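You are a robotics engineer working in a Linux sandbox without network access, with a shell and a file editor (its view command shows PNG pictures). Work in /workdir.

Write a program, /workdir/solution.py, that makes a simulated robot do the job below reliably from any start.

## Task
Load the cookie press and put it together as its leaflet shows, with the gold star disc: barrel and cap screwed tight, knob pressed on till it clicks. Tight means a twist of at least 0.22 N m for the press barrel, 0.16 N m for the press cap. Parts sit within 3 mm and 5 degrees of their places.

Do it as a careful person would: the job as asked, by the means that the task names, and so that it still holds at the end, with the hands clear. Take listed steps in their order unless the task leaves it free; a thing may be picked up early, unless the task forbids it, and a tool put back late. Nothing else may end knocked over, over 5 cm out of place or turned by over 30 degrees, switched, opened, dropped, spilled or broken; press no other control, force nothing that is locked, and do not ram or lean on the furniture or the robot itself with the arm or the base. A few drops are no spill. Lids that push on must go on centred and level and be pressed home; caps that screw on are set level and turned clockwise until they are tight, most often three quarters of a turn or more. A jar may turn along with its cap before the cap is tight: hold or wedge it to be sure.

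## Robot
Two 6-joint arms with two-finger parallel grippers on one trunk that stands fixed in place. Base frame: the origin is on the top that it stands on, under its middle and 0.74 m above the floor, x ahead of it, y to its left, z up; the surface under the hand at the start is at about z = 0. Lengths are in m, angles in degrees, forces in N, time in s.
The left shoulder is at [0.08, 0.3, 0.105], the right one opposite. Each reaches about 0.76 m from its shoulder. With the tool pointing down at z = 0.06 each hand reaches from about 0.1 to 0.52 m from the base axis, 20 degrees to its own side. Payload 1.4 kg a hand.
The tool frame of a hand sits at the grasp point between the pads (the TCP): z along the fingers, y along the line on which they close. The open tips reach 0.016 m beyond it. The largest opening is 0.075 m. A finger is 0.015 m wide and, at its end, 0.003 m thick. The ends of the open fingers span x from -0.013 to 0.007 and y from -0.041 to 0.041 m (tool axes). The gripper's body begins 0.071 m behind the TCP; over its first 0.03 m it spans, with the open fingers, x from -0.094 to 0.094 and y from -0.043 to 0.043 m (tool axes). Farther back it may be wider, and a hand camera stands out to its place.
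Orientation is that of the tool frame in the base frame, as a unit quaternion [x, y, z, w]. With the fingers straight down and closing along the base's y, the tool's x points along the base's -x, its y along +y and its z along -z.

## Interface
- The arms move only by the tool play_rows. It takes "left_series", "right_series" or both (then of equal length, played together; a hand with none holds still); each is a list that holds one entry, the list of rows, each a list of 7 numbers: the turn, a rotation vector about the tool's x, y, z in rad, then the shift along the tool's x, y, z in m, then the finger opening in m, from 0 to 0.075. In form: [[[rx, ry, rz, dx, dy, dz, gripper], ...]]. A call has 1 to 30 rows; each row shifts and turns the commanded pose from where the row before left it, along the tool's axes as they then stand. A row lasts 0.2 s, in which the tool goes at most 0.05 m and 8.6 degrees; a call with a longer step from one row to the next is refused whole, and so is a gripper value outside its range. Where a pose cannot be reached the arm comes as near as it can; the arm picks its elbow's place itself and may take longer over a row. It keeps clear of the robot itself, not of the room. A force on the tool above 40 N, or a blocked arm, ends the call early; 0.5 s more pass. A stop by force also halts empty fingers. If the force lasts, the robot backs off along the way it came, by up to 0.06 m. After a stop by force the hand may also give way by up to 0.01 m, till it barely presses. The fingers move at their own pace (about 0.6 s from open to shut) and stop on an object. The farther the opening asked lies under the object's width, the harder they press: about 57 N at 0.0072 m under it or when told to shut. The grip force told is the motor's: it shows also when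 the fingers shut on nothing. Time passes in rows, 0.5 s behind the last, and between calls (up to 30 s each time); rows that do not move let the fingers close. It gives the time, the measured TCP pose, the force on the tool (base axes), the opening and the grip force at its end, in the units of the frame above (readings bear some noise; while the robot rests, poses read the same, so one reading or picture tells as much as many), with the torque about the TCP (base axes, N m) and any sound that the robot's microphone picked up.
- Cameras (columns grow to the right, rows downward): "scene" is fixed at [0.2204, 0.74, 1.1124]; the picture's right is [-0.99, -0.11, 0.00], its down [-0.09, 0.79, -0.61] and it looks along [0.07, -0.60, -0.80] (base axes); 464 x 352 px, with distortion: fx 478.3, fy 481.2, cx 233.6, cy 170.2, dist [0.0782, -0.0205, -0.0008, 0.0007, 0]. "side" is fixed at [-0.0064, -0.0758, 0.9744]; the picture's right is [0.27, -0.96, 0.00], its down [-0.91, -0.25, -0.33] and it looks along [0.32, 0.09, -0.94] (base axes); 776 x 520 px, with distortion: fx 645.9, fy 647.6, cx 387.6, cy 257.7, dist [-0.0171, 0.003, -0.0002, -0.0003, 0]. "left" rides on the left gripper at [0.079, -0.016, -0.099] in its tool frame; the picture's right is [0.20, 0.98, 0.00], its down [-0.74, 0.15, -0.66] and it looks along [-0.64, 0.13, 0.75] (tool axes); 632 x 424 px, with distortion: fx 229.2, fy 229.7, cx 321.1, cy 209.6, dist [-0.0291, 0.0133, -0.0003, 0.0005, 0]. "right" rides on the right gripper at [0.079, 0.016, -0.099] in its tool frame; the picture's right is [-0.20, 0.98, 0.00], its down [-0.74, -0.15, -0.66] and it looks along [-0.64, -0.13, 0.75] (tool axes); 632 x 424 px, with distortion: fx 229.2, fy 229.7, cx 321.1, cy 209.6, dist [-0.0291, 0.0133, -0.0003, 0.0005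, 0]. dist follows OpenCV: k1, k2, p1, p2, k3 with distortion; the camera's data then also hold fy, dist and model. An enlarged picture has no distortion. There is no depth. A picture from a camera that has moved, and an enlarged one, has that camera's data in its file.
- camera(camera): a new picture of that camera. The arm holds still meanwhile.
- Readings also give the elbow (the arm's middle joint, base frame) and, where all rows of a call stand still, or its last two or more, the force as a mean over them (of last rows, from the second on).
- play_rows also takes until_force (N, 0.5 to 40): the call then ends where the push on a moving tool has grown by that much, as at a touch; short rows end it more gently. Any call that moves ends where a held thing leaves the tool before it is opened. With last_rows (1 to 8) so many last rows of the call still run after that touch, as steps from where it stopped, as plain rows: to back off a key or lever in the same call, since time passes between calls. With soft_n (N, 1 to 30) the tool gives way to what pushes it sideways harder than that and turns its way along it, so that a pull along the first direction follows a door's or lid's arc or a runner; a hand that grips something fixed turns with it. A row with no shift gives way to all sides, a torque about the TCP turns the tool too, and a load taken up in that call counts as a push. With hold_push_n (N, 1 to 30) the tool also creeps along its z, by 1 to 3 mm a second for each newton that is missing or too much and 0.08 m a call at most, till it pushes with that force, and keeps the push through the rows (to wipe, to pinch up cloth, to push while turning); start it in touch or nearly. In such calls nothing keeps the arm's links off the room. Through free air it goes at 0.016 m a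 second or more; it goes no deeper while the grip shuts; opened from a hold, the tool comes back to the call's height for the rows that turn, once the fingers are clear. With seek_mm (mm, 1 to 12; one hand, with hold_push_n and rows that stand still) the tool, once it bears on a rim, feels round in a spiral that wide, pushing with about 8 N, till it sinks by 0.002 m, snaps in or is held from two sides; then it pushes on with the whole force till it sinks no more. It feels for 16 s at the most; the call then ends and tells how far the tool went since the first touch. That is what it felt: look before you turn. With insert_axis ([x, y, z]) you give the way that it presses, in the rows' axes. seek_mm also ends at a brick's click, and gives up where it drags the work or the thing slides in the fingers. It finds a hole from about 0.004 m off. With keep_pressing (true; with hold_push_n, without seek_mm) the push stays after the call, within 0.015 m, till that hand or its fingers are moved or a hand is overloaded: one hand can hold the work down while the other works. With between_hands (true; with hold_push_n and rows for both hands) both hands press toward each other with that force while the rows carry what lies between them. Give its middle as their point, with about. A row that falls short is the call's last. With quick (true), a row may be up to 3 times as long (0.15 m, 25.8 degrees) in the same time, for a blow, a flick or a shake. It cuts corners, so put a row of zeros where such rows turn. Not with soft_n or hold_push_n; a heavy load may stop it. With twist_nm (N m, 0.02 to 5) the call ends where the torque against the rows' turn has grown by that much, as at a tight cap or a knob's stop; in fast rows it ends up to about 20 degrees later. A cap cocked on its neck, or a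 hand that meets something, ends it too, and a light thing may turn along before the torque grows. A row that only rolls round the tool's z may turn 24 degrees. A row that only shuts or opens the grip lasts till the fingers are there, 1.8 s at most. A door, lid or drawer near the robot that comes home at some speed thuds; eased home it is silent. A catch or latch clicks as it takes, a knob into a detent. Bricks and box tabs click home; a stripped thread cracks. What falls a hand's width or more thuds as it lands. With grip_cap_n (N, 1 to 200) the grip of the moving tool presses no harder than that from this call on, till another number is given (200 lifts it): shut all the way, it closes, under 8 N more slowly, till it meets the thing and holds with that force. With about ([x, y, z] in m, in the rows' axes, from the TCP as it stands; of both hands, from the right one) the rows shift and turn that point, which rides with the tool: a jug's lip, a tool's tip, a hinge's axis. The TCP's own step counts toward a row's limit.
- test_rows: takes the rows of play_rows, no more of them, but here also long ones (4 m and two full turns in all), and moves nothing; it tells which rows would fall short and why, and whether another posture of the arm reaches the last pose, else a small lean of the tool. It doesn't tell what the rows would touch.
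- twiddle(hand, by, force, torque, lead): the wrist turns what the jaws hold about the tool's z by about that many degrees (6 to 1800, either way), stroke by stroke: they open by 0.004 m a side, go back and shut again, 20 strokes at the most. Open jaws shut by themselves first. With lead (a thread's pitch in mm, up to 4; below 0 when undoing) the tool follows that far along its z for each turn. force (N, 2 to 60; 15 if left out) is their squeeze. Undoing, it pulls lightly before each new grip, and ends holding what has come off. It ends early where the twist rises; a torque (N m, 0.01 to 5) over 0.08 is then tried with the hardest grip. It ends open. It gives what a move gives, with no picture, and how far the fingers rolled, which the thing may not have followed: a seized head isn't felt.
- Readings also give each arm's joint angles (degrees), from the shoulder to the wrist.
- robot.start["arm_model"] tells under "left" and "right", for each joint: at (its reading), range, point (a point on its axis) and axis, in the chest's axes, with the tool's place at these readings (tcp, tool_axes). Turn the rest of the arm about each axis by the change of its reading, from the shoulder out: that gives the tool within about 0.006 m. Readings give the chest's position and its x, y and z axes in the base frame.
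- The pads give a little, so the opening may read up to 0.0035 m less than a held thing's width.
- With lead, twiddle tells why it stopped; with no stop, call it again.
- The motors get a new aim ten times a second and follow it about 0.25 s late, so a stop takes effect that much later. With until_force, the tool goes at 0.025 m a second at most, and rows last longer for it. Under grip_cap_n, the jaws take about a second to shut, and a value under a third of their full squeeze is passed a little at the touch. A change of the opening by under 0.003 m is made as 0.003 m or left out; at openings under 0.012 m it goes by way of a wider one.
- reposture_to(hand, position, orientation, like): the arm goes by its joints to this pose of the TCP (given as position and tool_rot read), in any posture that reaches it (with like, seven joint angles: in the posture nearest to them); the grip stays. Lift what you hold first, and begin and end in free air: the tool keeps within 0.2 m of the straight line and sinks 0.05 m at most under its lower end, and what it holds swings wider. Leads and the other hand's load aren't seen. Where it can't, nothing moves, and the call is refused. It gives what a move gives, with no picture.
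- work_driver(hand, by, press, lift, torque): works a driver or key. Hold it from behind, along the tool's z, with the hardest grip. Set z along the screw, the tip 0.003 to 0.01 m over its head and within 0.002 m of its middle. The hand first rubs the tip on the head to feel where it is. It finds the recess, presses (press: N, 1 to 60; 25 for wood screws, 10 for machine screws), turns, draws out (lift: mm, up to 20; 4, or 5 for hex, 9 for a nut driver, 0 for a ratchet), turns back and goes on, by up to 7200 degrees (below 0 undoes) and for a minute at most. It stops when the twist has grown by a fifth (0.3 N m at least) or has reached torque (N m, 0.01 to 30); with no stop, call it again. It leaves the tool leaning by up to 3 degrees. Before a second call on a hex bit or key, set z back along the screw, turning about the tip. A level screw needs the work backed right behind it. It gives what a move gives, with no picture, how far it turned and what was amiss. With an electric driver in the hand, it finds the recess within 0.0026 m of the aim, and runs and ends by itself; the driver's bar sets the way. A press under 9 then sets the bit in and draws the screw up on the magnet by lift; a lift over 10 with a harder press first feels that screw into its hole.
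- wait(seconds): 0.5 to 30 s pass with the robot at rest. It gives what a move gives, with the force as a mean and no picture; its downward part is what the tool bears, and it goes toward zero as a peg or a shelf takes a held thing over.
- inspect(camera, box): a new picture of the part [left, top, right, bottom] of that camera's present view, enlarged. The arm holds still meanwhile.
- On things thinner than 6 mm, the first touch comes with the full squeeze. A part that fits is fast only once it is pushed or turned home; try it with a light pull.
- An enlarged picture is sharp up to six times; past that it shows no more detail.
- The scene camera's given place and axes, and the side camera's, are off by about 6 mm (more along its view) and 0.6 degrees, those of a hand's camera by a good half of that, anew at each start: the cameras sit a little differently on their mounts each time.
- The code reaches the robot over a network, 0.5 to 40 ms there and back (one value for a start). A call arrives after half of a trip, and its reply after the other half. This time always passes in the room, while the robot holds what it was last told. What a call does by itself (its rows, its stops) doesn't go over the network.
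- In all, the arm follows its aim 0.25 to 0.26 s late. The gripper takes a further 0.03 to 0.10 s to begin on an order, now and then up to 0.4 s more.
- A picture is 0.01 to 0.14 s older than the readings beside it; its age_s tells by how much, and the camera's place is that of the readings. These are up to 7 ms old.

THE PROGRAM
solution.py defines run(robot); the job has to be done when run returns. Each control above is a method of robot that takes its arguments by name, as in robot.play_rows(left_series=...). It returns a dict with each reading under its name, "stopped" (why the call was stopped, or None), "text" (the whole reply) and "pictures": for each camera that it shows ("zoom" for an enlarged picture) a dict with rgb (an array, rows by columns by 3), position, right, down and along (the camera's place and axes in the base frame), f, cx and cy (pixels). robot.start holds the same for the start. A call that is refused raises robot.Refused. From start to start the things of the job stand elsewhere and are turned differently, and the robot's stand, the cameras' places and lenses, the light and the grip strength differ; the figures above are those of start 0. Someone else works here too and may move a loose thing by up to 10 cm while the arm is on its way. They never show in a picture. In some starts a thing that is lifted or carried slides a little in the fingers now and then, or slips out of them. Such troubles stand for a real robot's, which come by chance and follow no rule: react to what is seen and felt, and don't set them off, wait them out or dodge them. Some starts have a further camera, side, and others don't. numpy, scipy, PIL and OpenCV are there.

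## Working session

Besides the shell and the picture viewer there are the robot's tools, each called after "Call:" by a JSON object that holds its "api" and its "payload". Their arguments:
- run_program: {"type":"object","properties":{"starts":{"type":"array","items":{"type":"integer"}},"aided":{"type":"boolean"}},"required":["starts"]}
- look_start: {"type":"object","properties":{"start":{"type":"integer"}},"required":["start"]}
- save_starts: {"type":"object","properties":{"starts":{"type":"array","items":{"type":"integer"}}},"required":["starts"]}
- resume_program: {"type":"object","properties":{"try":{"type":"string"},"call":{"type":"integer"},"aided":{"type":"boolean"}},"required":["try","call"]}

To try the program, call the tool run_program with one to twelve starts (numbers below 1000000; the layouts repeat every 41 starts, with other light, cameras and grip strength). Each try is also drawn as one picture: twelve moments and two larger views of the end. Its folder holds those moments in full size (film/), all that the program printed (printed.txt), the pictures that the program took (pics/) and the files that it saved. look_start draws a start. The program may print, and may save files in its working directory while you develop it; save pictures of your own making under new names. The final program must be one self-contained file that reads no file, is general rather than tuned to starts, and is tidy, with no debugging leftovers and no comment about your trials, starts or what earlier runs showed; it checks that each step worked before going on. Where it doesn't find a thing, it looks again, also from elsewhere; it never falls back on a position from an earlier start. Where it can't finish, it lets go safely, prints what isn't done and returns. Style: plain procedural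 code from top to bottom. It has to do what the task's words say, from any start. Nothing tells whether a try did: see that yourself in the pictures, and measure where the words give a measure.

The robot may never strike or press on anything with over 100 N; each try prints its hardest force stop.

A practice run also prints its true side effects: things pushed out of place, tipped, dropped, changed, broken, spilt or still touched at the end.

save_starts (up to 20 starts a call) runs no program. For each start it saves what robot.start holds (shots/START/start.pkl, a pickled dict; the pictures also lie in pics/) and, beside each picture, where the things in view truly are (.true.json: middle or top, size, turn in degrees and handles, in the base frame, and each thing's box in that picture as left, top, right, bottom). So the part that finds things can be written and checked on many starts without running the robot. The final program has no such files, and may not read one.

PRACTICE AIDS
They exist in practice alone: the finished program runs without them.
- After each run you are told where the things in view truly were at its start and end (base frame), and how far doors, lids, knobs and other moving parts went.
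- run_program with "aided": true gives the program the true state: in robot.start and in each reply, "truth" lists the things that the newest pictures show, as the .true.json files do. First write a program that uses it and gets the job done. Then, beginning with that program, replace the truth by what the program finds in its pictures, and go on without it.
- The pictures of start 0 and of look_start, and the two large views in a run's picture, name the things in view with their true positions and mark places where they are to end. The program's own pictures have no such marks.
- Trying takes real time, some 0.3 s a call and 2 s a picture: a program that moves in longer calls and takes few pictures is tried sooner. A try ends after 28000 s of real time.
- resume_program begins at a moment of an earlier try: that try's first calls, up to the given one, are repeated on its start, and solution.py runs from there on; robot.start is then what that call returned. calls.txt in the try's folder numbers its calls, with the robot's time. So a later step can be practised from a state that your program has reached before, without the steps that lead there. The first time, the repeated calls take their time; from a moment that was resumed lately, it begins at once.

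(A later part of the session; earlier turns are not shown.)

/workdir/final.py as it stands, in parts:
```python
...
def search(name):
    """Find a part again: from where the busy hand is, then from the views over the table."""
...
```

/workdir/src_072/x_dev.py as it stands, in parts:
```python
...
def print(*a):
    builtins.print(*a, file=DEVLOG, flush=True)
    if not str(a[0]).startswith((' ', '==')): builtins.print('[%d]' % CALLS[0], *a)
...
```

Call:
{"api": "run_program", "payload": {"starts": [95,96,97,99,100,101,102,103,105,106,108,110]}}

```text
start 95: the program ran to its end; ended at 964 s after 930 calls; force stops 0; side effects: none; picture: runs/072_start95/film.png
truly, at the start (base frame, m): cookie press foot middle [0.375, 0.026, 0.017], turned -94.0 degrees; gold star disc middle [0.344, 0.172, 0.02], turned -84.0 degrees; brown dough round middle [0.322, 0.111, 0.018], turned 84.0 degrees; cream dough round middle [0.36, 0.237, 0.022], turned -143.0 degrees; pink dough round middle [0.458, 0.32, 0.018], turned -95.0 degrees; press plunger middle [0.346, -0.324, 0.042], turned -32.0 degrees; orange stop collar middle [0.324, -0.229, 0.017], turned -174.0 degrees; press barrel middle [0.407, -0.051, 0.026], turned 112.0 degrees; press cap middle [0.334, -0.147, 0.018], turned -88.0 degrees; plunger knob middle [0.17, -0.185, 0.015], turned 17.0 degrees; dough board middle [0.34, 0.212, 0.009], turned -84.0 degrees; black cross disc middle [0.426, 0.181, 0.02], turned -84.0 degrees; press parts board middle [0.341, -0.182, 0.005], turned -88.0 degrees; silver sun disc middle [0.262, 0.164, 0.02], turned -84.0 degrees; cookie press leaflet middle [0.617, -0.011, 0.133], turned -88.0 degrees
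truly, at the end (base frame, m): cookie press foot middle [0.385, 0.039, 0.017], turned -140.0 degrees; gold star disc middle [0.385, 0.038, 0.022], turned -114.0 degrees; brown dough round middle [0.385, 0.04, 0.036], turned 78.0 degrees; cream dough round middle [0.386, 0.039, 0.06], turned 165.0 degrees; pink dough round middle [0.384, 0.039, 0.084], turned 130.0 degrees; press plunger middle [0.385, 0.039, 0.137], turned -11.0 degrees; orange stop collar middle [0.385, 0.039, 0.142], turned -152.0 degrees; press barrel middle [0.385, 0.039, 0.076], turned 150.0 degrees; press cap middle [0.385, 0.039, 0.127], turned 87.0 degrees; plunger knob middle [0.385, 0.039, 0.183], turned -20.0 degrees; dough board middle [0.34, 0.212, 0.009], turned -84.0 degrees; silver sun disc middle [0.262, 0.164, 0.02], turned -84.0 degrees; press parts board middle [0.341, -0.182, 0.005], turned -88.0 degrees; black cross disc middle [0.426, 0.181, 0.02], turned -84.0 degrees; yellow t-shirt middle [0.147, -0.794, 0.026], its own corners (two of the hem, then the upper outer ends) [[0.033, -0.815, 0.002], [0.114, -0.815, 0.001], [0.165, -0.737, 0.004], [0.151, -0.799, 0.027]], the middle of its top edge [0.058, -0.759, 0.004], 23% lying open
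[930] the cookie press is loaded and put together

start 96: the program ran to its end; ended at 940 s after 866 calls; force stops 0; side effects: none; picture: runs/072_start96/film.png
truly, at the start (base frame, m): cookie press foot middle [0.255, -0.096, 0.017], turned -105.0 degrees; gold star disc middle [0.305, 0.08, 0.02], turned -90.0 degrees; brown dough round middle [0.342, 0.002, 0.012], turned 55.0 degrees; cream dough round middle [0.305, 0.16, 0.022], turned -90.0 degrees; pink dough round middle [0.252, 0.021, 0.017], turned 179.0 degrees; press plunger middle [0.424, -0.009, 0.042], turned -58.0 degrees; orange stop collar middle [0.319, -0.319, 0.017], turned 79.0 degrees; press barrel middle [0.522, -0.477, 0.026], turned 127.0 degrees; press cap middle [0.329, -0.248, 0.018], turned -94.0 degrees; plunger knob middle [0.393, -0.14, 0.015], turned -26.0 degrees; press parts board middle [0.331, -0.284, 0.005], turned -94.0 degrees; dough board middle [0.305, 0.12, 0.009], turned -90.0 degrees; black cross disc middle [0.387, 0.08, 0.02], turned -90.0 degrees; cookie press leaflet middle [0.577, -0.08, 0.133], turned -90.0 degrees; silver sun disc middle [0.223, 0.08, 0.02], turned -90.0 degrees
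truly, at the end (base frame, m): cookie press foot middle [0.267, -0.091, 0.017], turned 168.0 degrees; gold star disc middle [0.265, -0.091, 0.022], turned 167.0 degrees; brown dough round middle [0.268, -0.091, 0.036], turned 32.0 degrees; cream dough round middle [0.268, -0.091, 0.06], turned -115.0 degrees; pink dough round middle [0.267, -0.091, 0.084], turned 173.0 degrees; press plunger middle [0.268, -0.091, 0.137], turned -105.0 degrees; orange stop collar middle [0.267, -0.091, 0.142], turned 134.0 degrees; press barrel middle [0.267, -0.091, 0.076], turned 28.0 degrees; press cap middle [0.267, -0.091, 0.127], turned 84.0 degrees; plunger knob middle [0.268, -0.091, 0.183], turned 11.0 degrees; press parts board middle [0.331, -0.284, 0.005], turned -94.0 degrees; dough board middle [0.305, 0.12, 0.009], turned -90.0 degrees; silver sun disc middle [0.223, 0.08, 0.02], turned -90.0 degrees; black cross disc middle [0.387, 0.08, 0.02], turned -90.0 degrees
[866] the cookie press is loaded and put together

start 97: the program ran to its end; ended at 996 s after 942 calls; force stops 0; side effects: none; picture: runs/072_start97/film.png
truly, at the start (base frame, m): cookie press foot middle [0.325, 0.039, 0.017], turned -84.0 degrees; gold star disc middle [0.355, 0.18, 0.02], turned -90.0 degrees; brown dough round middle [0.233, 0.113, 0.012], turned -16.0 degrees; cream dough round middle [0.31, 0.246, 0.022], turned -66.0 degrees; pink dough round middle [0.287, 0.326, 0.012], turned 120.0 degrees; press plunger middle [0.351, -0.072, 0.042], turned -174.0 degrees; orange stop collar middle [0.35, -0.23, 0.017], turned -90.0 degrees; press barrel middle [0.47, -0.172, 0.036], turned -94.0 degrees; press cap middle [0.35, -0.145, 0.018], turned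 -90.0 degrees; plunger knob middle [0.272, -0.062, 0.019], turned 180.0 degrees; dough board middle [0.355, 0.22, 0.009], turned -90.0 degrees; black cross disc middle [0.437, 0.18, 0.02], turned -90.0 degrees; press parts board middle [0.355, -0.18, 0.005], turned -90.0 degrees; silver sun disc middle [0.273, 0.18, 0.02], turned -90.0 degrees; cookie press leaflet middle [0.627, 0.02, 0.133], turned -90.0 degrees
truly, at the end (base frame, m): cookie press foot middle [0.314, 0.042, 0.017], turned 159.0 degrees; gold star disc middle [0.314, 0.042, 0.022], turned 130.0 degrees; brown dough round middle [0.313, 0.043, 0.036], turned -67.0 degrees; cream dough round middle [0.314, 0.043, 0.06], turned -138.0 degrees; pink dough round middle [0.314, 0.043, 0.084], turned -18.0 degrees; press plunger middle [0.313, 0.042, 0.137], turned 150.0 degrees; orange stop collar middle [0.314, 0.042, 0.142], turned -19.0 degrees; press barrel middle [0.314, 0.042, 0.076], turned -102.0 degrees; press cap middle [0.314, 0.042, 0.127], turned 73.0 degrees; plunger knob middle [0.313, 0.042, 0.183], turned 123.0 degrees; dough board middle [0.355, 0.22, 0.009], turned -90.0 degrees; silver sun disc middle [0.273, 0.18, 0.02], turned -90.0 degrees; press parts board middle [0.355, -0.18, 0.005], turned -90.0 degrees; black cross disc middle [0.437, 0.18, 0.02], turned -90.0 degrees; yellow t-shirt middle [0.147, -0.794, 0.026], its own corners (two of the hem, then the upper outer ends) [[0.033, -0.815, 0.002], [0.114, -0.815, 0.001], [0.165, -0.737, 0.004], [0.151, -0.799, 0.027]], the middle of its top edge [0.058, -0.759, 0.004], 23% lying open
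[942] the cookie press is loaded and put together

start 99: the program ran to its end; ended at 896 s after 847 calls; force stops 0; side effects: none; picture: runs/072_start99/film.png
truly, at the start (base frame, m): cookie press foot middle [0.324, -0.058, 0.017], turned 29.0 degrees; gold star disc middle [0.351, 0.077, 0.02], turned -91.0 degrees; brown dough round middle [0.3, 0.232, 0.012], turned 169.0 degrees; cream dough round middle [0.352, 0.157, 0.022], turned -91.0 degrees; pink dough round middle [0.429, 0.241, 0.012], turned -2.0 degrees; press plunger middle [0.415, -0.166, 0.042], turned 98.0 degrees; orange stop collar middle [0.307, -0.326, 0.017], turned -10.0 degrees; press barrel middle [0.37, -0.395, 0.031], turned -86.0 degrees; press cap middle [0.321, -0.25, 0.018], turned 33.0 degrees; plunger knob middle [0.332, -0.167, 0.015], turned -21.0 degrees; press parts board middle [0.355, -0.28, 0.005], turned -90.0 degrees; dough board middle [0.352, 0.117, 0.009], turned -91.0 degrees; black cross disc middle [0.433, 0.076, 0.02], turned -91.0 degrees; silver sun disc middle [0.269, 0.078, 0.02], turned -91.0 degrees; cookie press leaflet middle [0.599, -0.051, 0.133], turned -91.0 degrees
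truly, at the end (base frame, m): cookie press foot middle [0.319, -0.054, 0.017], turned -3.0 degrees; gold star disc middle [0.319, -0.055, 0.022], turned -140.0 degrees; brown dough round middle [0.32, -0.054, 0.036], turned 162.0 degrees; cream dough round middle [0.32, -0.054, 0.06], turned -115.0 degrees; pink dough round middle [0.32, -0.055, 0.084], turned -40.0 degrees; press plunger middle [0.319, -0.055, 0.137], turned 110.0 degrees; orange stop collar middle [0.319, -0.054, 0.142], turned 85.0 degrees; press barrel middle [0.319, -0.054, 0.076], turned -43.0 degrees; press cap middle [0.319, -0.054, 0.127], turned -137.0 degrees; plunger knob middle [0.319, -0.055, 0.183], turned -15.0 degrees; press parts board middle [0.355, -0.28, 0.005], turned -90.0 degrees; dough board middle [0.352, 0.117, 0.009], turned -91.0 degrees; silver sun disc middle [0.269, 0.078, 0.02], turned -91.0 degrees; black cross disc middle [0.433, 0.076, 0.02], turned -91.0 degrees
[847] the cookie press is loaded and put together

start 100: the program ran to its end; ended at 875 s after 813 calls; force stops 0; side effects: none; picture: runs/072_start100/film.png
truly, at the start (base frame, m): cookie press foot middle [0.356, 0.022, 0.017], turned 59.0 degrees; gold star disc middle [0.336, 0.17, 0.02], turned -93.0 degrees; brown dough round middle [0.213, 0.118, 0.018], turned 174.0 degrees; cream dough round middle [0.34, 0.25, 0.022], turned -93.0 degrees; pink dough round middle [0.352, -0.074, 0.012], turned 15.0 degrees; press plunger middle [0.458, -0.247, 0.052], turned -72.0 degrees; orange stop collar middle [0.318, -0.222, 0.017], turned 8.0 degrees; press barrel middle [0.241, 0.051, 0.026], turned -84.0 degrees; press cap middle [0.348, -0.146, 0.018], turned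 -86.0 degrees; plunger knob middle [0.413, -0.115, 0.025], turned 94.0 degrees; dough board middle [0.338, 0.21, 0.009], turned -93.0 degrees; black cross disc middle [0.418, 0.166, 0.02], turned -93.0 degrees; press parts board middle [0.355, -0.181, 0.005], turned -86.0 degrees; silver sun disc middle [0.254, 0.174, 0.02], turned -93.0 degrees; cookie press leaflet middle [0.621, 0.033, 0.133], turned -89.0 degrees
truly, at the end (base frame, m): cookie press foot middle [0.354, 0.029, 0.017], turned 33.0 degrees; gold star disc middle [0.354, 0.029, 0.022], turned -142.0 degrees; brown dough round middle [0.355, 0.03, 0.036], turned -155.0 degrees; cream dough round middle [0.354, 0.029, 0.06], turned -104.0 degrees; pink dough round middle [0.354, 0.028, 0.084], turned -15.0 degrees; press plunger middle [0.354, 0.029, 0.137], turned -41.0 degrees; orange stop collar middle [0.354, 0.029, 0.142], turned 21.0 degrees; press barrel middle [0.354, 0.029, 0.076], turned -154.0 degrees; press cap middle [0.354, 0.029, 0.127], turned 113.0 degrees; plunger knob middle [0.354, 0.029, 0.183], turned 145.0 degrees; dough board middle [0.338, 0.21, 0.009], turned -93.0 degrees; silver sun disc middle [0.254, 0.174, 0.02], turned -93.0 degrees; press parts board middle [0.355, -0.181, 0.005], turned -86.0 degrees; black cross disc middle [0.418, 0.166, 0.02], turned -93.0 degrees; yellow t-shirt middle [0.147, -0.794, 0.026], its own corners (two of the hem, then the upper outer ends) [[0.033, -0.815, 0.002], [0.114, -0.815, 0.001], [0.165, -0.737, 0.004], [0.151, -0.799, 0.027]], the middle of its top edge [0.058, -0.759, 0.004], 23% lying open
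[813] the cookie press is loaded and put together

start 101: the program ran to its end; ended at 933 s after 875 calls; force stops 0; side effects: none; picture: runs/072_start101/film.png
truly, at the start (base frame, m): cookie press foot middle [0.258, -0.111, 0.017], turned -164.0 degrees; gold star disc middle [0.323, 0.03, 0.02], turned -87.0 degrees; brown dough round middle [0.24, 0.146, 0.022], turned -173.0 degrees; cream dough round middle [0.318, 0.109, 0.022], turned -87.0 degrees; pink dough round middle [0.408, 0.181, 0.012], turned -171.0 degrees; press plunger middle [0.361, -0.436, 0.042], turned -23.0 degrees; orange stop collar middle [0.3, -0.38, 0.017], turned -90.0 degrees; press barrel middle [0.425, -0.209, 0.03], turned 61.0 degrees; press cap middle [0.342, -0.3, 0.018], turned 3.0 degrees; plunger knob middle [0.174, -0.223, 0.016], turned 132.0 degrees; press parts board middle [0.305, -0.33, 0.005], turned -90.0 degrees; cookie press leaflet middle [0.577, -0.13, 0.133], turned -90.0 degrees; dough board middle [0.32, 0.07, 0.009], turned -87.0 degrees; black cross disc middle [0.404, 0.035, 0.02], turned -87.0 degrees; silver sun disc middle [0.241, 0.025, 0.02], turned -87.0 degrees
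truly, at the end (base frame, m): cookie press foot middle [0.262, -0.111, 0.017], turned 137.0 degrees; gold star disc middle [0.26, -0.112, 0.022], turned -170.0 degrees; brown dough round middle [0.262, -0.112, 0.036], turned 149.0 degrees; cream dough round middle [0.262, -0.112, 0.06], turned -115.0 degrees; pink dough round middle [0.262, -0.111, 0.084], turned 122.0 degrees; press plunger middle [0.261, -0.111, 0.137], turned 39.0 degrees; orange stop collar middle [0.261, -0.112, 0.142], turned 0.0 degrees; press barrel middle [0.262, -0.111, 0.076], turned -56.0 degrees; press cap middle [0.262, -0.111, 0.127], turned -148.0 degrees; plunger knob middle [0.261, -0.111, 0.183], turned -78.0 degrees; press parts board middle [0.305, -0.33, 0.005], turned -90.0 degrees; dough board middle [0.32, 0.07, 0.009], turned -87.0 degrees; cookie press leaflet middle [0.577, -0.13, 0.133], turned -90.0 degrees; silver sun disc middle [0.241, 0.025, 0.02], turned -87.0 degrees; black cross disc middle [0.404, 0.035, 0.02], turned -87.0 degrees
[875] the cookie press is loaded and put together

start 102: the program ran to its end; ended at 870 s after 807 calls; force stops 0; side effects: none; picture: runs/072_start102/film.png
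truly, at the start (base frame, m): cookie press foot middle [0.31, -0.094, 0.017], turned 7.0 degrees; gold star disc middle [0.359, 0.077, 0.02], turned -93.0 degrees; brown dough round middle [0.17, 0.145, 0.012], turned -92.0 degrees; cream dough round middle [0.363, 0.157, 0.022], turned -93.0 degrees; pink dough round middle [0.391, 0.256, 0.012], turned -78.0 degrees; press plunger middle [0.482, -0.384, 0.042], turned -112.0 degrees; orange stop collar middle [0.328, -0.314, 0.017], turned 77.0 degrees; press barrel middle [0.427, -0.183, 0.032], turned 75.0 degrees; press cap middle [0.337, -0.247, 0.018], turned -89.0 degrees; plunger knob middle [0.233, -0.232, 0.025], turned -44.0 degrees; press parts board middle [0.342, -0.281, 0.005], turned -89.0 degrees; dough board middle [0.361, 0.117, 0.009], turned -93.0 degrees; black cross disc middle [0.441, 0.073, 0.02], turned -93.0 degrees; silver sun disc middle [0.277, 0.081, 0.02], turned -93.0 degrees; cookie press leaflet middle [0.61, -0.056, 0.133], turned -90.0 degrees
truly, at the end (base frame, m): cookie press foot middle [0.284, -0.086, 0.017], turned -83.0 degrees; gold star disc middle [0.283, -0.086, 0.022], turned 157.0 degrees; brown dough round middle [0.285, -0.086, 0.036], turned -163.0 degrees; cream dough round middle [0.285, -0.087, 0.06], turned -154.0 degrees; pink dough round middle [0.283, -0.086, 0.084], turned -175.0 degrees; press plunger middle [0.284, -0.087, 0.137], turned -97.0 degrees; orange stop collar middle [0.283, -0.087, 0.142], turned 116.0 degrees; press barrel middle [0.284, -0.086, 0.076], turned -26.0 degrees; press cap middle [0.284, -0.086, 0.127], turned 61.0 degrees; plunger knob middle [0.284, -0.087, 0.183], turned -40.0 degrees; press parts board middle [0.342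, -0.281, 0.005], turned -89.0 degrees; dough board middle [0.361, 0.117, 0.009], turned -93.0 degrees; silver sun disc middle [0.277, 0.081, 0.02], turned -93.0 degrees; black cross disc middle [0.441, 0.073, 0.02], turned -93.0 degrees
[807] the cookie press is loaded and put together

start 103: the program ran to its end; ended at 916 s after 853 calls; force stops 0; side effects: none; picture: runs/072_start103/film.png
truly, at the start (base frame, m): cookie press foot middle [0.337, 0.057, 0.017], turned 104.0 degrees; gold star disc middle [0.355, 0.18, 0.02], turned -90.0 degrees; brown dough round middle [0.282, 0.315, 0.019], turned 139.0 degrees; cream dough round middle [0.355, 0.26, 0.022], turned -90.0 degrees; pink dough round middle [0.468, 0.274, 0.022], turned 115.0 degrees; press plunger middle [0.211, -0.073, 0.045], turned -29.0 degrees; orange stop collar middle [0.341, -0.227, 0.017], turned 3.0 degrees; press barrel middle [0.337, -0.035, 0.026], turned 55.0 degrees; press cap middle [0.319, -0.155, 0.018], turned 83.0 degrees; plunger knob middle [0.311, -0.299, 0.015], turned 120.0 degrees; dough board middle [0.355, 0.22, 0.009], turned -90.0 degrees; black cross disc middle [0.437, 0.18, 0.02], turned -90.0 degrees; press parts board middle [0.332, -0.186, 0.005], turned -91.0 degrees; silver sun disc middle [0.273, 0.18, 0.02], turned -90.0 degrees; cookie press leaflet middle [0.616, -0.023, 0.133], turned -92.0 degrees
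truly, at the end (base frame, m): cookie press foot middle [0.345, 0.079, 0.017], turned 23.0 degrees; gold star disc middle [0.345, 0.08, 0.022], turned 174.0 degrees; brown dough round middle [0.345, 0.08, 0.036], turned -16.0 degrees; cream dough round middle [0.345, 0.079, 0.06], turned -140.0 degrees; pink dough round middle [0.345, 0.079, 0.084], turned 62.0 degrees; press plunger middle [0.345, 0.08, 0.137], turned -97.0 degrees; orange stop collar middle [0.345, 0.079, 0.142], turned 21.0 degrees; press barrel middle [0.345, 0.079, 0.076], turned 172.0 degrees; press cap middle [0.345, 0.079, 0.127], turned -103.0 degrees; plunger knob middle [0.345, 0.08, 0.183], turned 140.0 degrees; dough board middle [0.355, 0.22, 0.009], turned -90.0 degrees; silver sun disc middle [0.273, 0.18, 0.02], turned -90.0 degrees; press parts board middle [0.332, -0.186, 0.005], turned -91.0 degrees; black cross disc middle [0.437, 0.18, 0.02], turned -90.0 degrees; yellow t-shirt middle [0.147, -0.794, 0.026], its own corners (two of the hem, then the upper outer ends) [[0.033, -0.815, 0.002], [0.114, -0.815, 0.001], [0.165, -0.737, 0.004], [0.151, -0.799, 0.027]], the middle of its top edge [0.058, -0.759, 0.004], 23% lying open
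[853] the cookie press is loaded and put together

start 105: the program ran to its end; ended at 869 s after 820 calls; force stops 0; side effects: none; picture: runs/072_start105/film.png
truly, at the start (base frame, m): cookie press foot middle [0.265, -0.173, 0.017], turned -145.0 degrees; gold star disc middle [0.255, -0.02, 0.02], turned -90.0 degrees; brown dough round middle [0.12, 0.093, 0.019], turned 157.0 degrees; cream dough round middle [0.209, 0.063, 0.022], turned -173.0 degrees; pink dough round middle [0.391, 0.097, 0.018], turned -107.0 degrees; press plunger middle [0.381, -0.502, 0.042], turned -78.0 degrees; orange stop collar middle [0.26, -0.415, 0.017], turned 92.0 degrees; press barrel middle [0.164, -0.453, 0.034], turned 3.0 degrees; press cap middle [0.25, -0.345, 0.018], turned -90.0 degrees; plunger knob middle [0.159, -0.347, 0.025], turned 12.0 degrees; press parts board middle [0.255, -0.38, 0.005], turned -90.0 degrees; dough board middle [0.255, 0.02, 0.009], turned -90.0 degrees; black cross disc middle [0.337, -0.02, 0.02], turned -90.0 degrees; silver sun disc middle [0.173, -0.02, 0.02], turned -90.0 degrees; yellow t-shirt middle [0.047, -0.994, 0.026], its own corners (two of the hem, then the upper outer ends) [[-0.067, -1.015, 0.002], [0.014, -1.015, 0.001], [0.065, -0.937, 0.004], [0.051, -0.999, 0.027]], the middle of its top edge [-0.042, -0.959, 0.004], 23% lying open
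truly, at the end (base frame, m): cookie press foot middle [0.26, -0.169, 0.017], turned -166.0 degrees; gold star disc middle [0.26, -0.169, 0.022], turned -135.0 degrees; brown dough round middle [0.259, -0.168, 0.036], turned 31.0 degrees; cream dough round middle [0.259, -0.169, 0.06], turned 152.0 degrees; pink dough round middle [0.26, -0.17, 0.084], turned -173.0 degrees; press plunger middle [0.26, -0.17, 0.137], turned -7.0 degrees; orange stop collar middle [0.26, -0.169, 0.142], turned 136.0 degrees; press barrel middle [0.26, -0.169, 0.076], turned 57.0 degrees; press cap middle [0.26, -0.169, 0.127], turned 164.0 degrees; plunger knob middle [0.26, -0.17, 0.183], turned -172.0 degrees; press parts board middle [0.255, -0.38, 0.005], turned -90.0 degrees; cookie press leaflet middle [0.502, -0.195, 0.133], turned -91.0 degrees; black cross disc middle [0.337, -0.02, 0.02], turned -90.0 degrees; silver sun disc middle [0.173, -0.02, 0.02], turned -90.0 degrees; dough board middle [0.255, 0.02, 0.009], turned -90.0 degrees
[820] the cookie press is loaded and put together

start 106: the program ran to its end; ended at 988 s after 939 calls; force stops 0; side effects: none; picture: runs/072_start106/film.png
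truly, at the start (base frame, m): cookie press foot middle [0.382, 0.004, 0.017], turned 110.0 degrees; gold star disc middle [0.355, 0.13, 0.02], turned -90.0 degrees; brown dough round middle [0.31, -0.118, 0.012], turned 41.0 degrees; cream dough round middle [0.355, 0.21, 0.022], turned -90.0 degrees; pink dough round middle [0.464, 0.28, 0.012], turned -139.0 degrees; press plunger middle [0.468, -0.298, 0.052], turned 104.0 degrees; orange stop collar middle [0.35, -0.28, 0.017], turned -90.0 degrees; press barrel middle [0.463, -0.205, 0.035], turned 101.0 degrees; press cap middle [0.35, -0.195, 0.018], turned -90.0 degrees; plunger knob middle [0.387, -0.095, 0.015], turned 179.0 degrees; press parts board middle [0.355, -0.23, 0.005], turned -90.0 degrees; dough board middle [0.355, 0.17, 0.009], turned -90.0 degrees; black cross disc middle [0.437, 0.13, 0.02], turned -90.0 degrees; silver sun disc middle [0.273, 0.13, 0.02], turned -90.0 degrees; cookie press leaflet middle [0.627, -0.03, 0.133], turned -90.0 degrees
truly, at the end (base frame, m): cookie press foot middle [0.402, -0.002, 0.017], turned 51.0 degrees; gold star disc middle [0.4, -0.002, 0.022], turned -146.0 degrees; brown dough round middle [0.402, -0.003, 0.036], turned 72.0 degrees; cream dough round middle [0.402, -0.003, 0.06], turned -116.0 degrees; pink dough round middle [0.402, -0.003, 0.084], turned 174.0 degrees; press plunger middle [0.401, -0.002, 0.137], turned 144.0 degrees; orange stop collar middle [0.401, -0.002, 0.142], turned -94.0 degrees; press barrel middle [0.402, -0.002, 0.076], turned -172.0 degrees; press cap middle [0.402, -0.002, 0.127], turned 112.0 degrees; plunger knob middle [0.401, -0.002, 0.183], turned -162.0 degrees; press parts board middle [0.355, -0.23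, 0.005], turned -90.0 degrees; dough board middle [0.355, 0.17, 0.009], turned -90.0 degrees; silver sun disc middle [0.273, 0.13, 0.02], turned -90.0 degrees; black cross disc middle [0.437, 0.13, 0.02], turned -90.0 degrees
[939] the cookie press is loaded and put together

start 108: the program ran to its end; ended at 891 s after 812 calls; force stops 0; side effects: none; picture: runs/072_start108/film.png
truly, at the start (base frame, m): cookie press foot middle [0.322, -0.005, 0.017], turned -59.0 degrees; gold star disc middle [0.355, 0.18, 0.02], turned -90.0 degrees; brown dough round middle [0.327, 0.103, 0.012], turned 34.0 degrees; cream dough round middle [0.387, 0.241, 0.022], turned 168.0 degrees; pink dough round middle [0.429, 0.314, 0.019], turned -175.0 degrees; press plunger middle [0.18, -0.082, 0.042], turned 95.0 degrees; orange stop collar middle [0.35, -0.23, 0.017], turned -90.0 degrees; press barrel middle [0.415, -0.23, 0.036], turned -45.0 degrees; press cap middle [0.35, -0.145, 0.018], turned -90.0 degrees; plunger knob middle [0.252, -0.231, 0.025], turned -87.0 degrees; dough board middle [0.355, 0.22, 0.009], turned -90.0 degrees; black cross disc middle [0.437, 0.18, 0.02], turned -90.0 degrees; press parts board middle [0.355, -0.18, 0.005], turned -90.0 degrees; silver sun disc middle [0.273, 0.18, 0.02], turned -90.0 degrees; cookie press leaflet middle [0.62, 0.065, 0.133], turned -90.0 degrees
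truly, at the end (base frame, m): cookie press foot middle [0.308, 0.01, 0.017], turned -174.0 degrees; gold star disc middle [0.308, 0.011, 0.022], turned 100.0 degrees; brown dough round middle [0.308, 0.011, 0.036], turned 31.0 degrees; cream dough round middle [0.307, 0.01, 0.06], turned 111.0 degrees; pink dough round middle [0.309, 0.01, 0.084], turned 37.0 degrees; press plunger middle [0.308, 0.01, 0.137], turned 89.0 degrees; orange stop collar middle [0.307, 0.009, 0.142], turned -89.0 degrees; press barrel middle [0.308, 0.01, 0.076], turned -126.0 degrees; press cap middle [0.308, 0.01, 0.127], turned 90.0 degrees; plunger knob middle [0.308, 0.01, 0.183], turned -70.0 degrees; dough board middle [0.355, 0.22, 0.009], turned -90.0 degrees; silver sun disc middle [0.273, 0.18, 0.02], turned -90.0 degrees; press parts board middle [0.355, -0.18, 0.005], turned -90.0 degrees; black cross disc middle [0.437, 0.18, 0.02], turned -90.0 degrees; yellow t-shirt middle [0.147, -0.794, 0.026], its own corners (two of the hem, then the upper outer ends) [[0.033, -0.815, 0.002], [0.114, -0.815, 0.001], [0.165, -0.737, 0.004], [0.151, -0.799, 0.027]], the middle of its top edge [0.058, -0.759, 0.004], 23% lying open
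[812] the cookie press is loaded and put together

start 110: the program ran to its end; ended at 864 s after 825 calls; force stops 0; side effects: none; picture: runs/072_start110/film.png
truly, at the start (base frame, m): cookie press foot middle [0.377, -0.156, 0.017], turned 102.0 degrees; gold star disc middle [0.355, 0.03, 0.02], turned -90.0 degrees; brown dough round middle [0.335, 0.193, 0.012], turned -35.0 degrees; cream dough round middle [0.314, 0.103, 0.022], turned -64.0 degrees; pink dough round middle [0.282, -0.066, 0.012], turned 156.0 degrees; press plunger middle [0.258, -0.366, 0.052], turned -66.0 degrees; orange stop collar middle [0.319, -0.38, 0.017], turned -120.0 degrees; press barrel middle [0.307, -0.472, 0.026], turned 178.0 degrees; press cap middle [0.35, -0.295, 0.018], turned -90.0 degrees; plunger knob middle [0.489, -0.452, 0.015], turned 87.0 degrees; press parts board middle [0.355, -0.33, 0.005], turned -90.0 degrees; dough board middle [0.355, 0.07, 0.009], turned -90.0 degrees; black cross disc middle [0.437, 0.03, 0.02], turned -90.0 degrees; cookie press leaflet middle [0.624, -0.116, 0.133], turned -91.0 degrees; silver sun disc middle [0.273, 0.03, 0.02], turned -90.0 degrees
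truly, at the end (base frame, m): cookie press foot middle [0.353, -0.14, 0.017], turned -24.0 degrees; gold star disc middle [0.352, -0.14, 0.022], turned 114.0 degrees; brown dough round middle [0.353, -0.141, 0.036], turned -76.0 degrees; cream dough round middle [0.354, -0.14, 0.06], turned -113.0 degrees; pink dough round middle [0.354, -0.14, 0.084], turned 118.0 degrees; press plunger middle [0.353, -0.14, 0.137], turned -10.0 degrees; orange stop collar middle [0.353, -0.141, 0.142], turned -45.0 degrees; press barrel middle [0.353, -0.14, 0.076], turned -45.0 degrees; press cap middle [0.353, -0.14, 0.127], turned 104.0 degrees; plunger knob middle [0.353, -0.14, 0.183], turned -179.0 degrees; press parts board middle [0.355, -0.33, 0.005], turned -90.0 degrees; dough board middle [0.355, 0.07, 0.009], turned -90.0 degrees; silver sun disc middle [0.273, 0.03, 0.02], turned -90.0 degrees
[825] the cookie press is loaded and put together
```

```bash
cd /workdir; cp -r src src_072; cat > t65.py <<'EOF'
import re,glob,sys,numpy as np
for f in sorted(sum([glob.glob('runs/%s_*/dev.txt'%a) for a in sys.argv[1:]],[])):
    out=[]
    for part in ('barrel','cap'):
        t=open(f).read(); m=re.search(r'== call \d+ %s '%part,t)
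        if not m: continue
        S=re.findall(r'stroke (\d+) (\d+) \[([^\]]*)\]',t[t.rfind('== call',0,m.start()):m.start()])
        tw=np.array(S[-1][2].split(),float); out.append('%s n=%d push %s last %s'%(part,len(S),S[-1][0],tw[-3:]))
    print(f[5:17],' | '.join(out))
EOF
python3 t65.py 068 072; cat > mkfinal.sh <<'EOF'
cat src/[a-w]_*.py | grep -v '# DEV$' > final.py; python3 -m py_compile final.py
EOF
sh mkfinal.sh; wc final.py; awk 'length>110{print FILENAME": "FNR": "length": "$0}' final.py; awk 'length>100' final.py | wc -l
```

```text
068_start82/ barrel n=7 push 18 last [0.37 0.4 ] | cap n=5 push 18 last [0.29 0.34 0.37]
068_start83/ barrel n=6 push 22 last [0.3  0.42 0.37] | cap n=5 push 18 last [0.29 0.25 0.47]
068_start84/ barrel n=6 push 22 last [0.52] | cap n=6 push 22 last [0.53]
068_start85/ barrel n=6 push 18 last [0.53] | cap n=5 push 18 last [0.21 0.31 0.38]
068_start86/ barrel n=6 push 18 last [0.31 0.42 0.49] | cap n=5 push 18 last [0.3  0.34 0.32]
068_start87/ barrel n=6 push 18 last [0.41 0.52] | cap n=6 push 18 last [0.32 0.41]
068_start88/ barrel n=6 push 22 last [0.41 0.43] | cap n=5 push 18 last [0.29 0.39 0.43]
068_start89/ barrel n=6 push 18 last [0.61] | cap n=5 push 18 last [0.26 0.3  0.33]
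068_start90/ barrel n=6 push 18 last [0.2  0.36 0.41] | cap n=5 push 18 last [0.12 0.31 0.41]
068_start91/ barrel n=5 push 18 last [0.15 0.1  0.51] | cap n=5 push 18 last [0.23 0.32 0.39]
068_start92/ barrel n=6 push 22 last [0.56] | cap n=5 push 18 last [0.17 0.32 0.3 ]
068_start94/ barrel n=7 push 18 last [0.46 0.37] | cap n=5 push 18 last [0.23 0.31 0.39]
072_start100 barrel n=5 push 18 last [0.25 0.46 0.41] | cap n=5 push 18 last [0.2  0.3  0.33]
072_start101 barrel n=6 push 18 last [0.31 0.37 0.52] | cap n=5 push 18 last [0.24 0.31 0.36]
072_start102 barrel n=6 push 18 last [0.31 0.42 0.37] | cap n=6 push 22 last [0.56]
072_start103 barrel n=6 push 22 last [0.48 0.59] | cap n=6 push 22 last [0.61]
072_start105 barrel n=5 push 18 last [0.15 0.39 0.47] | cap n=5 push 18 last [0.21 0.34 0.46]
072_start106 barrel n=6 push 18 last [0.34 0.38 0.5 ] | cap n=5 push 18 last [0.26 0.34 0.44]
072_start108 barrel n=6 push 18 last [0.3 0.5 0.4] | cap n=6 push 22 last [0.54]
072_start110 barrel n=7 push 22 last [0.41 0.38] | cap n=5 push 18 last [0.32 0.25 0.45]
072_start95/ barrel n=5 push 18 last [0.1  0.44 0.39] | cap n=5 push 18 last [0.21 0.39 0.46]
072_start96/ barrel n=6 push 18 last [0.34 0.43 0.37] | cap n=5 push 18 last [0.29 0.39 0.31]
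072_start97/ barrel n=6 push 18 last [0.32 0.39 0.45] | cap n=6 push 22 last [0.41 0.41]
072_start99/ barrel n=5 push 18 last [0.33 0.39 0.42] | cap n=5 push 18 last [0.34 0.24 0.49]
 2013 12244 93769 final.py
final.py: 205: 111:     rows = np.c_[np.radians(turn_of(moves)), origin(moves) / 1000, [arms[hand]["opening"] / 1000] * len(moves)]
final.py: 249: 115:     return np.c_[(apply(nudges, point[None])[:, 0] - point) / 1000, np.radians(turn_of(nudges))] / np.radians(0.01)
final.py: 475: 111:         points, directions, visible = contour(shape, away * cos(rise), middle + away * sin(rise), step, pieces)
final.py: 624: 118: TABLE = np.stack(np.meshgrid(np.arange(0, 640, CELL), np.arange(-680, 560, CELL), [20.0], indexing="ij"), -1)[:, :, 0]
final.py: 674: 116:     in_view = (norm(TABLE - origin(picture["eye"]), axis=-1) < 520) & (pixel_values(picture["open"], pixels, 0) > 0)
final.py: 702: 113:     poses, step = resting_poses(picture, name, spot, 2000 if LENGTH[name] > 50 else 600), round(RADIUS[name] / 4)
final.py: 776: 112:                    + [(0, y, z) for y in (-half - 20, -half - 8, half + 8, half + 20) for z in range(5, 65, 6)])
final.py: 802: 114:         guesses = job["random"].uniform((-70, -70, -7), (70, 70, 7), (3000, 3)) + carried.mean(axis=0) * [1, 1, 0]
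final.py: 805: 125:             ratings = sum(np.nansum(edge_support(picture, apply(poses, outline), directions, 1.5 + spread / 2) - 0.3, axis=1)
final.py: 844: 114:         misfit += [alone_misfit, origin(mine[one] - mine[other], LENGTH[name]) / np.hypot(blur[one], blur[other])]
final.py: 897: 122:     note_sightings(without_leaflet(overviews[-1]), [name for name in LOOKS if name not in STANDS_AT and counts[name] < 3])
final.py: 966: 120:         room = np.minimum(room, box_distance(job["leaflet"], (0, -half, -300), (300, half, LEAFLET_LENGTH + 6), points))
final.py: 1039: 113:             needed = np.minimum(start_room + joint_distance(line, start), goal_room + joint_distance(line, goal))
final.py: 1198: 115:         stages = [tools, tools @ shift(-HALF_WAY * Z), tools @ shift(-STAND_OFF * Z), shift(STAND_OFF * Z) @ tools]
final.py: 1217: 113:     return shift(origin(pose)) @ swing(axis_of(reference), axis_of(pose)) @ shift(-origin(reference)) @ reference
final.py: 1261: 115:     picture = close_up(hand, origin(tool @ grasp, LENGTH[name] / 2), np.hypot(RADIUS[name], LENGTH[name] / 2) + 10)
final.py: 1305: 111:     is_roomier_here = clearance(hand, arms[hand]["joints"], opening) > clearance(hand, goal, arms[hand]["gap"])
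final.py: 1430: 120:     goals, costs = map(np.concatenate, zip(*(table_goals(name, held_pose(hand), upright) for upright in (True, False))))
final.py: 1448: 112:             plan = plan_grasp(name, [shift(2 * Z) @ goals, shift(STAND_OFF * Z) @ goals], costs, leans, overlap)
final.py: 1626: 111:             is_in = is_in or job["clicked"] or feel_for_pin(hand, origin(start)[2] - way + 5) or job["clicked"]
final.py: 1648: 111:     offsets = np.array([(0, y, z) for y in np.arange(-2, 2.1, 0.5) for z in np.arange(-8, highest + 0.1, 0.5)])
final.py: 1811: 112:     return grasps, posture_costs(hand, stages, 36) + job["failures"] * job["random"].uniform(0, 0.3, len(tools))
final.py: 1941: 111:         view = cheapest(*approaches(hand, extent(tuple(job["stack"].items()))[1] + 10, (17, 24, 31, 38), (0,)))
96
```

```bash
cd /workdir; sh mkfinal.sh; wc -l final.py; awk 'length>110 {print FILENAME": "FNR": "$0}' src/[a-w]_*.py | grep -v '# DEV'; cat ed.py; cat mkfinal.sh; ls src
```

```text
2013 final.py
src/a_arm.py: 205:     rows = np.c_[np.radians(turn_of(moves)), origin(moves) / 1000, [arms[hand]["opening"] / 1000] * len(moves)]
src/a_arm.py: 249:     return np.c_[(apply(nudges, point[None])[:, 0] - point) / 1000, np.radians(turn_of(nudges))] / np.radians(0.01)
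src/b_sight.py: 193:         points, directions, visible = contour(shape, away * cos(rise), middle + away * sin(rise), step, pieces)
src/c_find.py: 29: TABLE = np.stack(np.meshgrid(np.arange(0, 640, CELL), np.arange(-680, 560, CELL), [20.0], indexing="ij"), -1)[:, :, 0]
src/c_find.py: 79:     in_view = (norm(TABLE - origin(picture["eye"]), axis=-1) < 520) & (pixel_values(picture["open"], pixels, 0) > 0)
src/c_find.py: 107:     poses, step = resting_poses(picture, name, spot, 2000 if LENGTH[name] > 50 else 600), round(RADIUS[name] / 4)
src/c_find.py: 181:                    + [(0, y, z) for y in (-half - 20, -half - 8, half + 8, half + 20) for z in range(5, 65, 6)])
src/c_find.py: 207:         guesses = job["random"].uniform((-70, -70, -7), (70, 70, 7), (3000, 3)) + carried.mean(axis=0) * [1, 1, 0]
src/c_find.py: 210:             ratings = sum(np.nansum(edge_support(picture, apply(poses, outline), directions, 1.5 + spread / 2) - 0.3, axis=1)
src/c_find.py: 249:         misfit += [alone_misfit, origin(mine[one] - mine[other], LENGTH[name]) / np.hypot(blur[one], blur[other])]
src/c_find.py: 302:     note_sightings(without_leaflet(overviews[-1]), [name for name in LOOKS if name not in STANDS_AT and counts[name] < 3])
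src/d_plan.py: 68:         room = np.minimum(room, box_distance(job["leaflet"], (0, -half, -300), (300, half, LEAFLET_LENGTH + 6), points))
src/d_plan.py: 141:             needed = np.minimum(start_room + joint_distance(line, start), goal_room + joint_distance(line, goal))
src/e_act.py: 67:         stages = [tools, tools @ shift(-HALF_WAY * Z), tools @ shift(-STAND_OFF * Z), shift(STAND_OFF * Z) @ tools]
src/e_act.py: 87:     return shift(origin(pose)) @ swing(axis_of(reference), axis_of(pose)) @ shift(-origin(reference)) @ reference
src/e_act.py: 132:     picture = close_up(hand, origin(tool @ grasp, LENGTH[name] / 2), np.hypot(RADIUS[name], LENGTH[name] / 2) + 10)
src/e_act.py: 177:     is_roomier_here = clearance(hand, arms[hand]["joints"], opening) > clearance(hand, goal, arms[hand]["gap"])
src/e_act.py: 304:     goals, costs = map(np.concatenate, zip(*(table_goals(name, held_pose(hand), upright) for upright in (True, False))))
src/e_act.py: 323:             plan = plan_grasp(name, [shift(2 * Z) @ goals, shift(STAND_OFF * Z) @ goals], costs, leans, overlap)
src/f_build.py: 171:             is_in = is_in or job["clicked"] or feel_for_pin(hand, origin(start)[2] - way + 5) or job["clicked"]
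src/f_build.py: 194:     offsets = np.array([(0, y, z) for y in np.arange(-2, 2.1, 0.5) for z in np.arange(-8, highest + 0.1, 0.5)])
src/g_knob.py: 14:     return grasps, posture_costs(hand, stages, 36) + job["failures"] * job["random"].uniform(0, 0.3, len(tools))
src/h_run.py: 39:         view = cheapest(*approaches(hand, extent(tuple(job["stack"].items()))[1] + 10, (17, 24, 31, 38), (0,)))
import re
def sub(f,a,b,n=1):
    s=open('src/'+f).read(); assert s.count(a)>=1,(f,a); assert n==0 or s.count(a)==n,(f,a,s.count(a)); open('src/'+f,'w').write(s.replace(a,b))
def fun(f,name,new):
    """replace a whole top-level function"""
    s=open('src/'+f).read(); m=re.search(r'^def %s\(.*?(?=^\S|\Z)'%name,s,re.S|re.M) ; 
    m=re.search(r'^def %s\([^\n]*\n(?:(?:[ \t][^\n]*)?\n)*'%name,s,re.M); assert m,(f,name)
    tail=m.group(0)[len(m.group(0).rstrip('\n')):]
    open('src/'+f,'w').write(s[:m.start()]+((new.strip('\n')+tail) if new.strip() else '')+s[m.end():])
cat src/[a-w]_*.py | grep -v '# DEV$' > final.py; python3 -m py_compile final.py
a_arm.py
b_sight.py
c_find.py
d_plan.py
e_act.py
f_build.py
g_knob.py
h_run.py
x_dev.py
y_run.py
```

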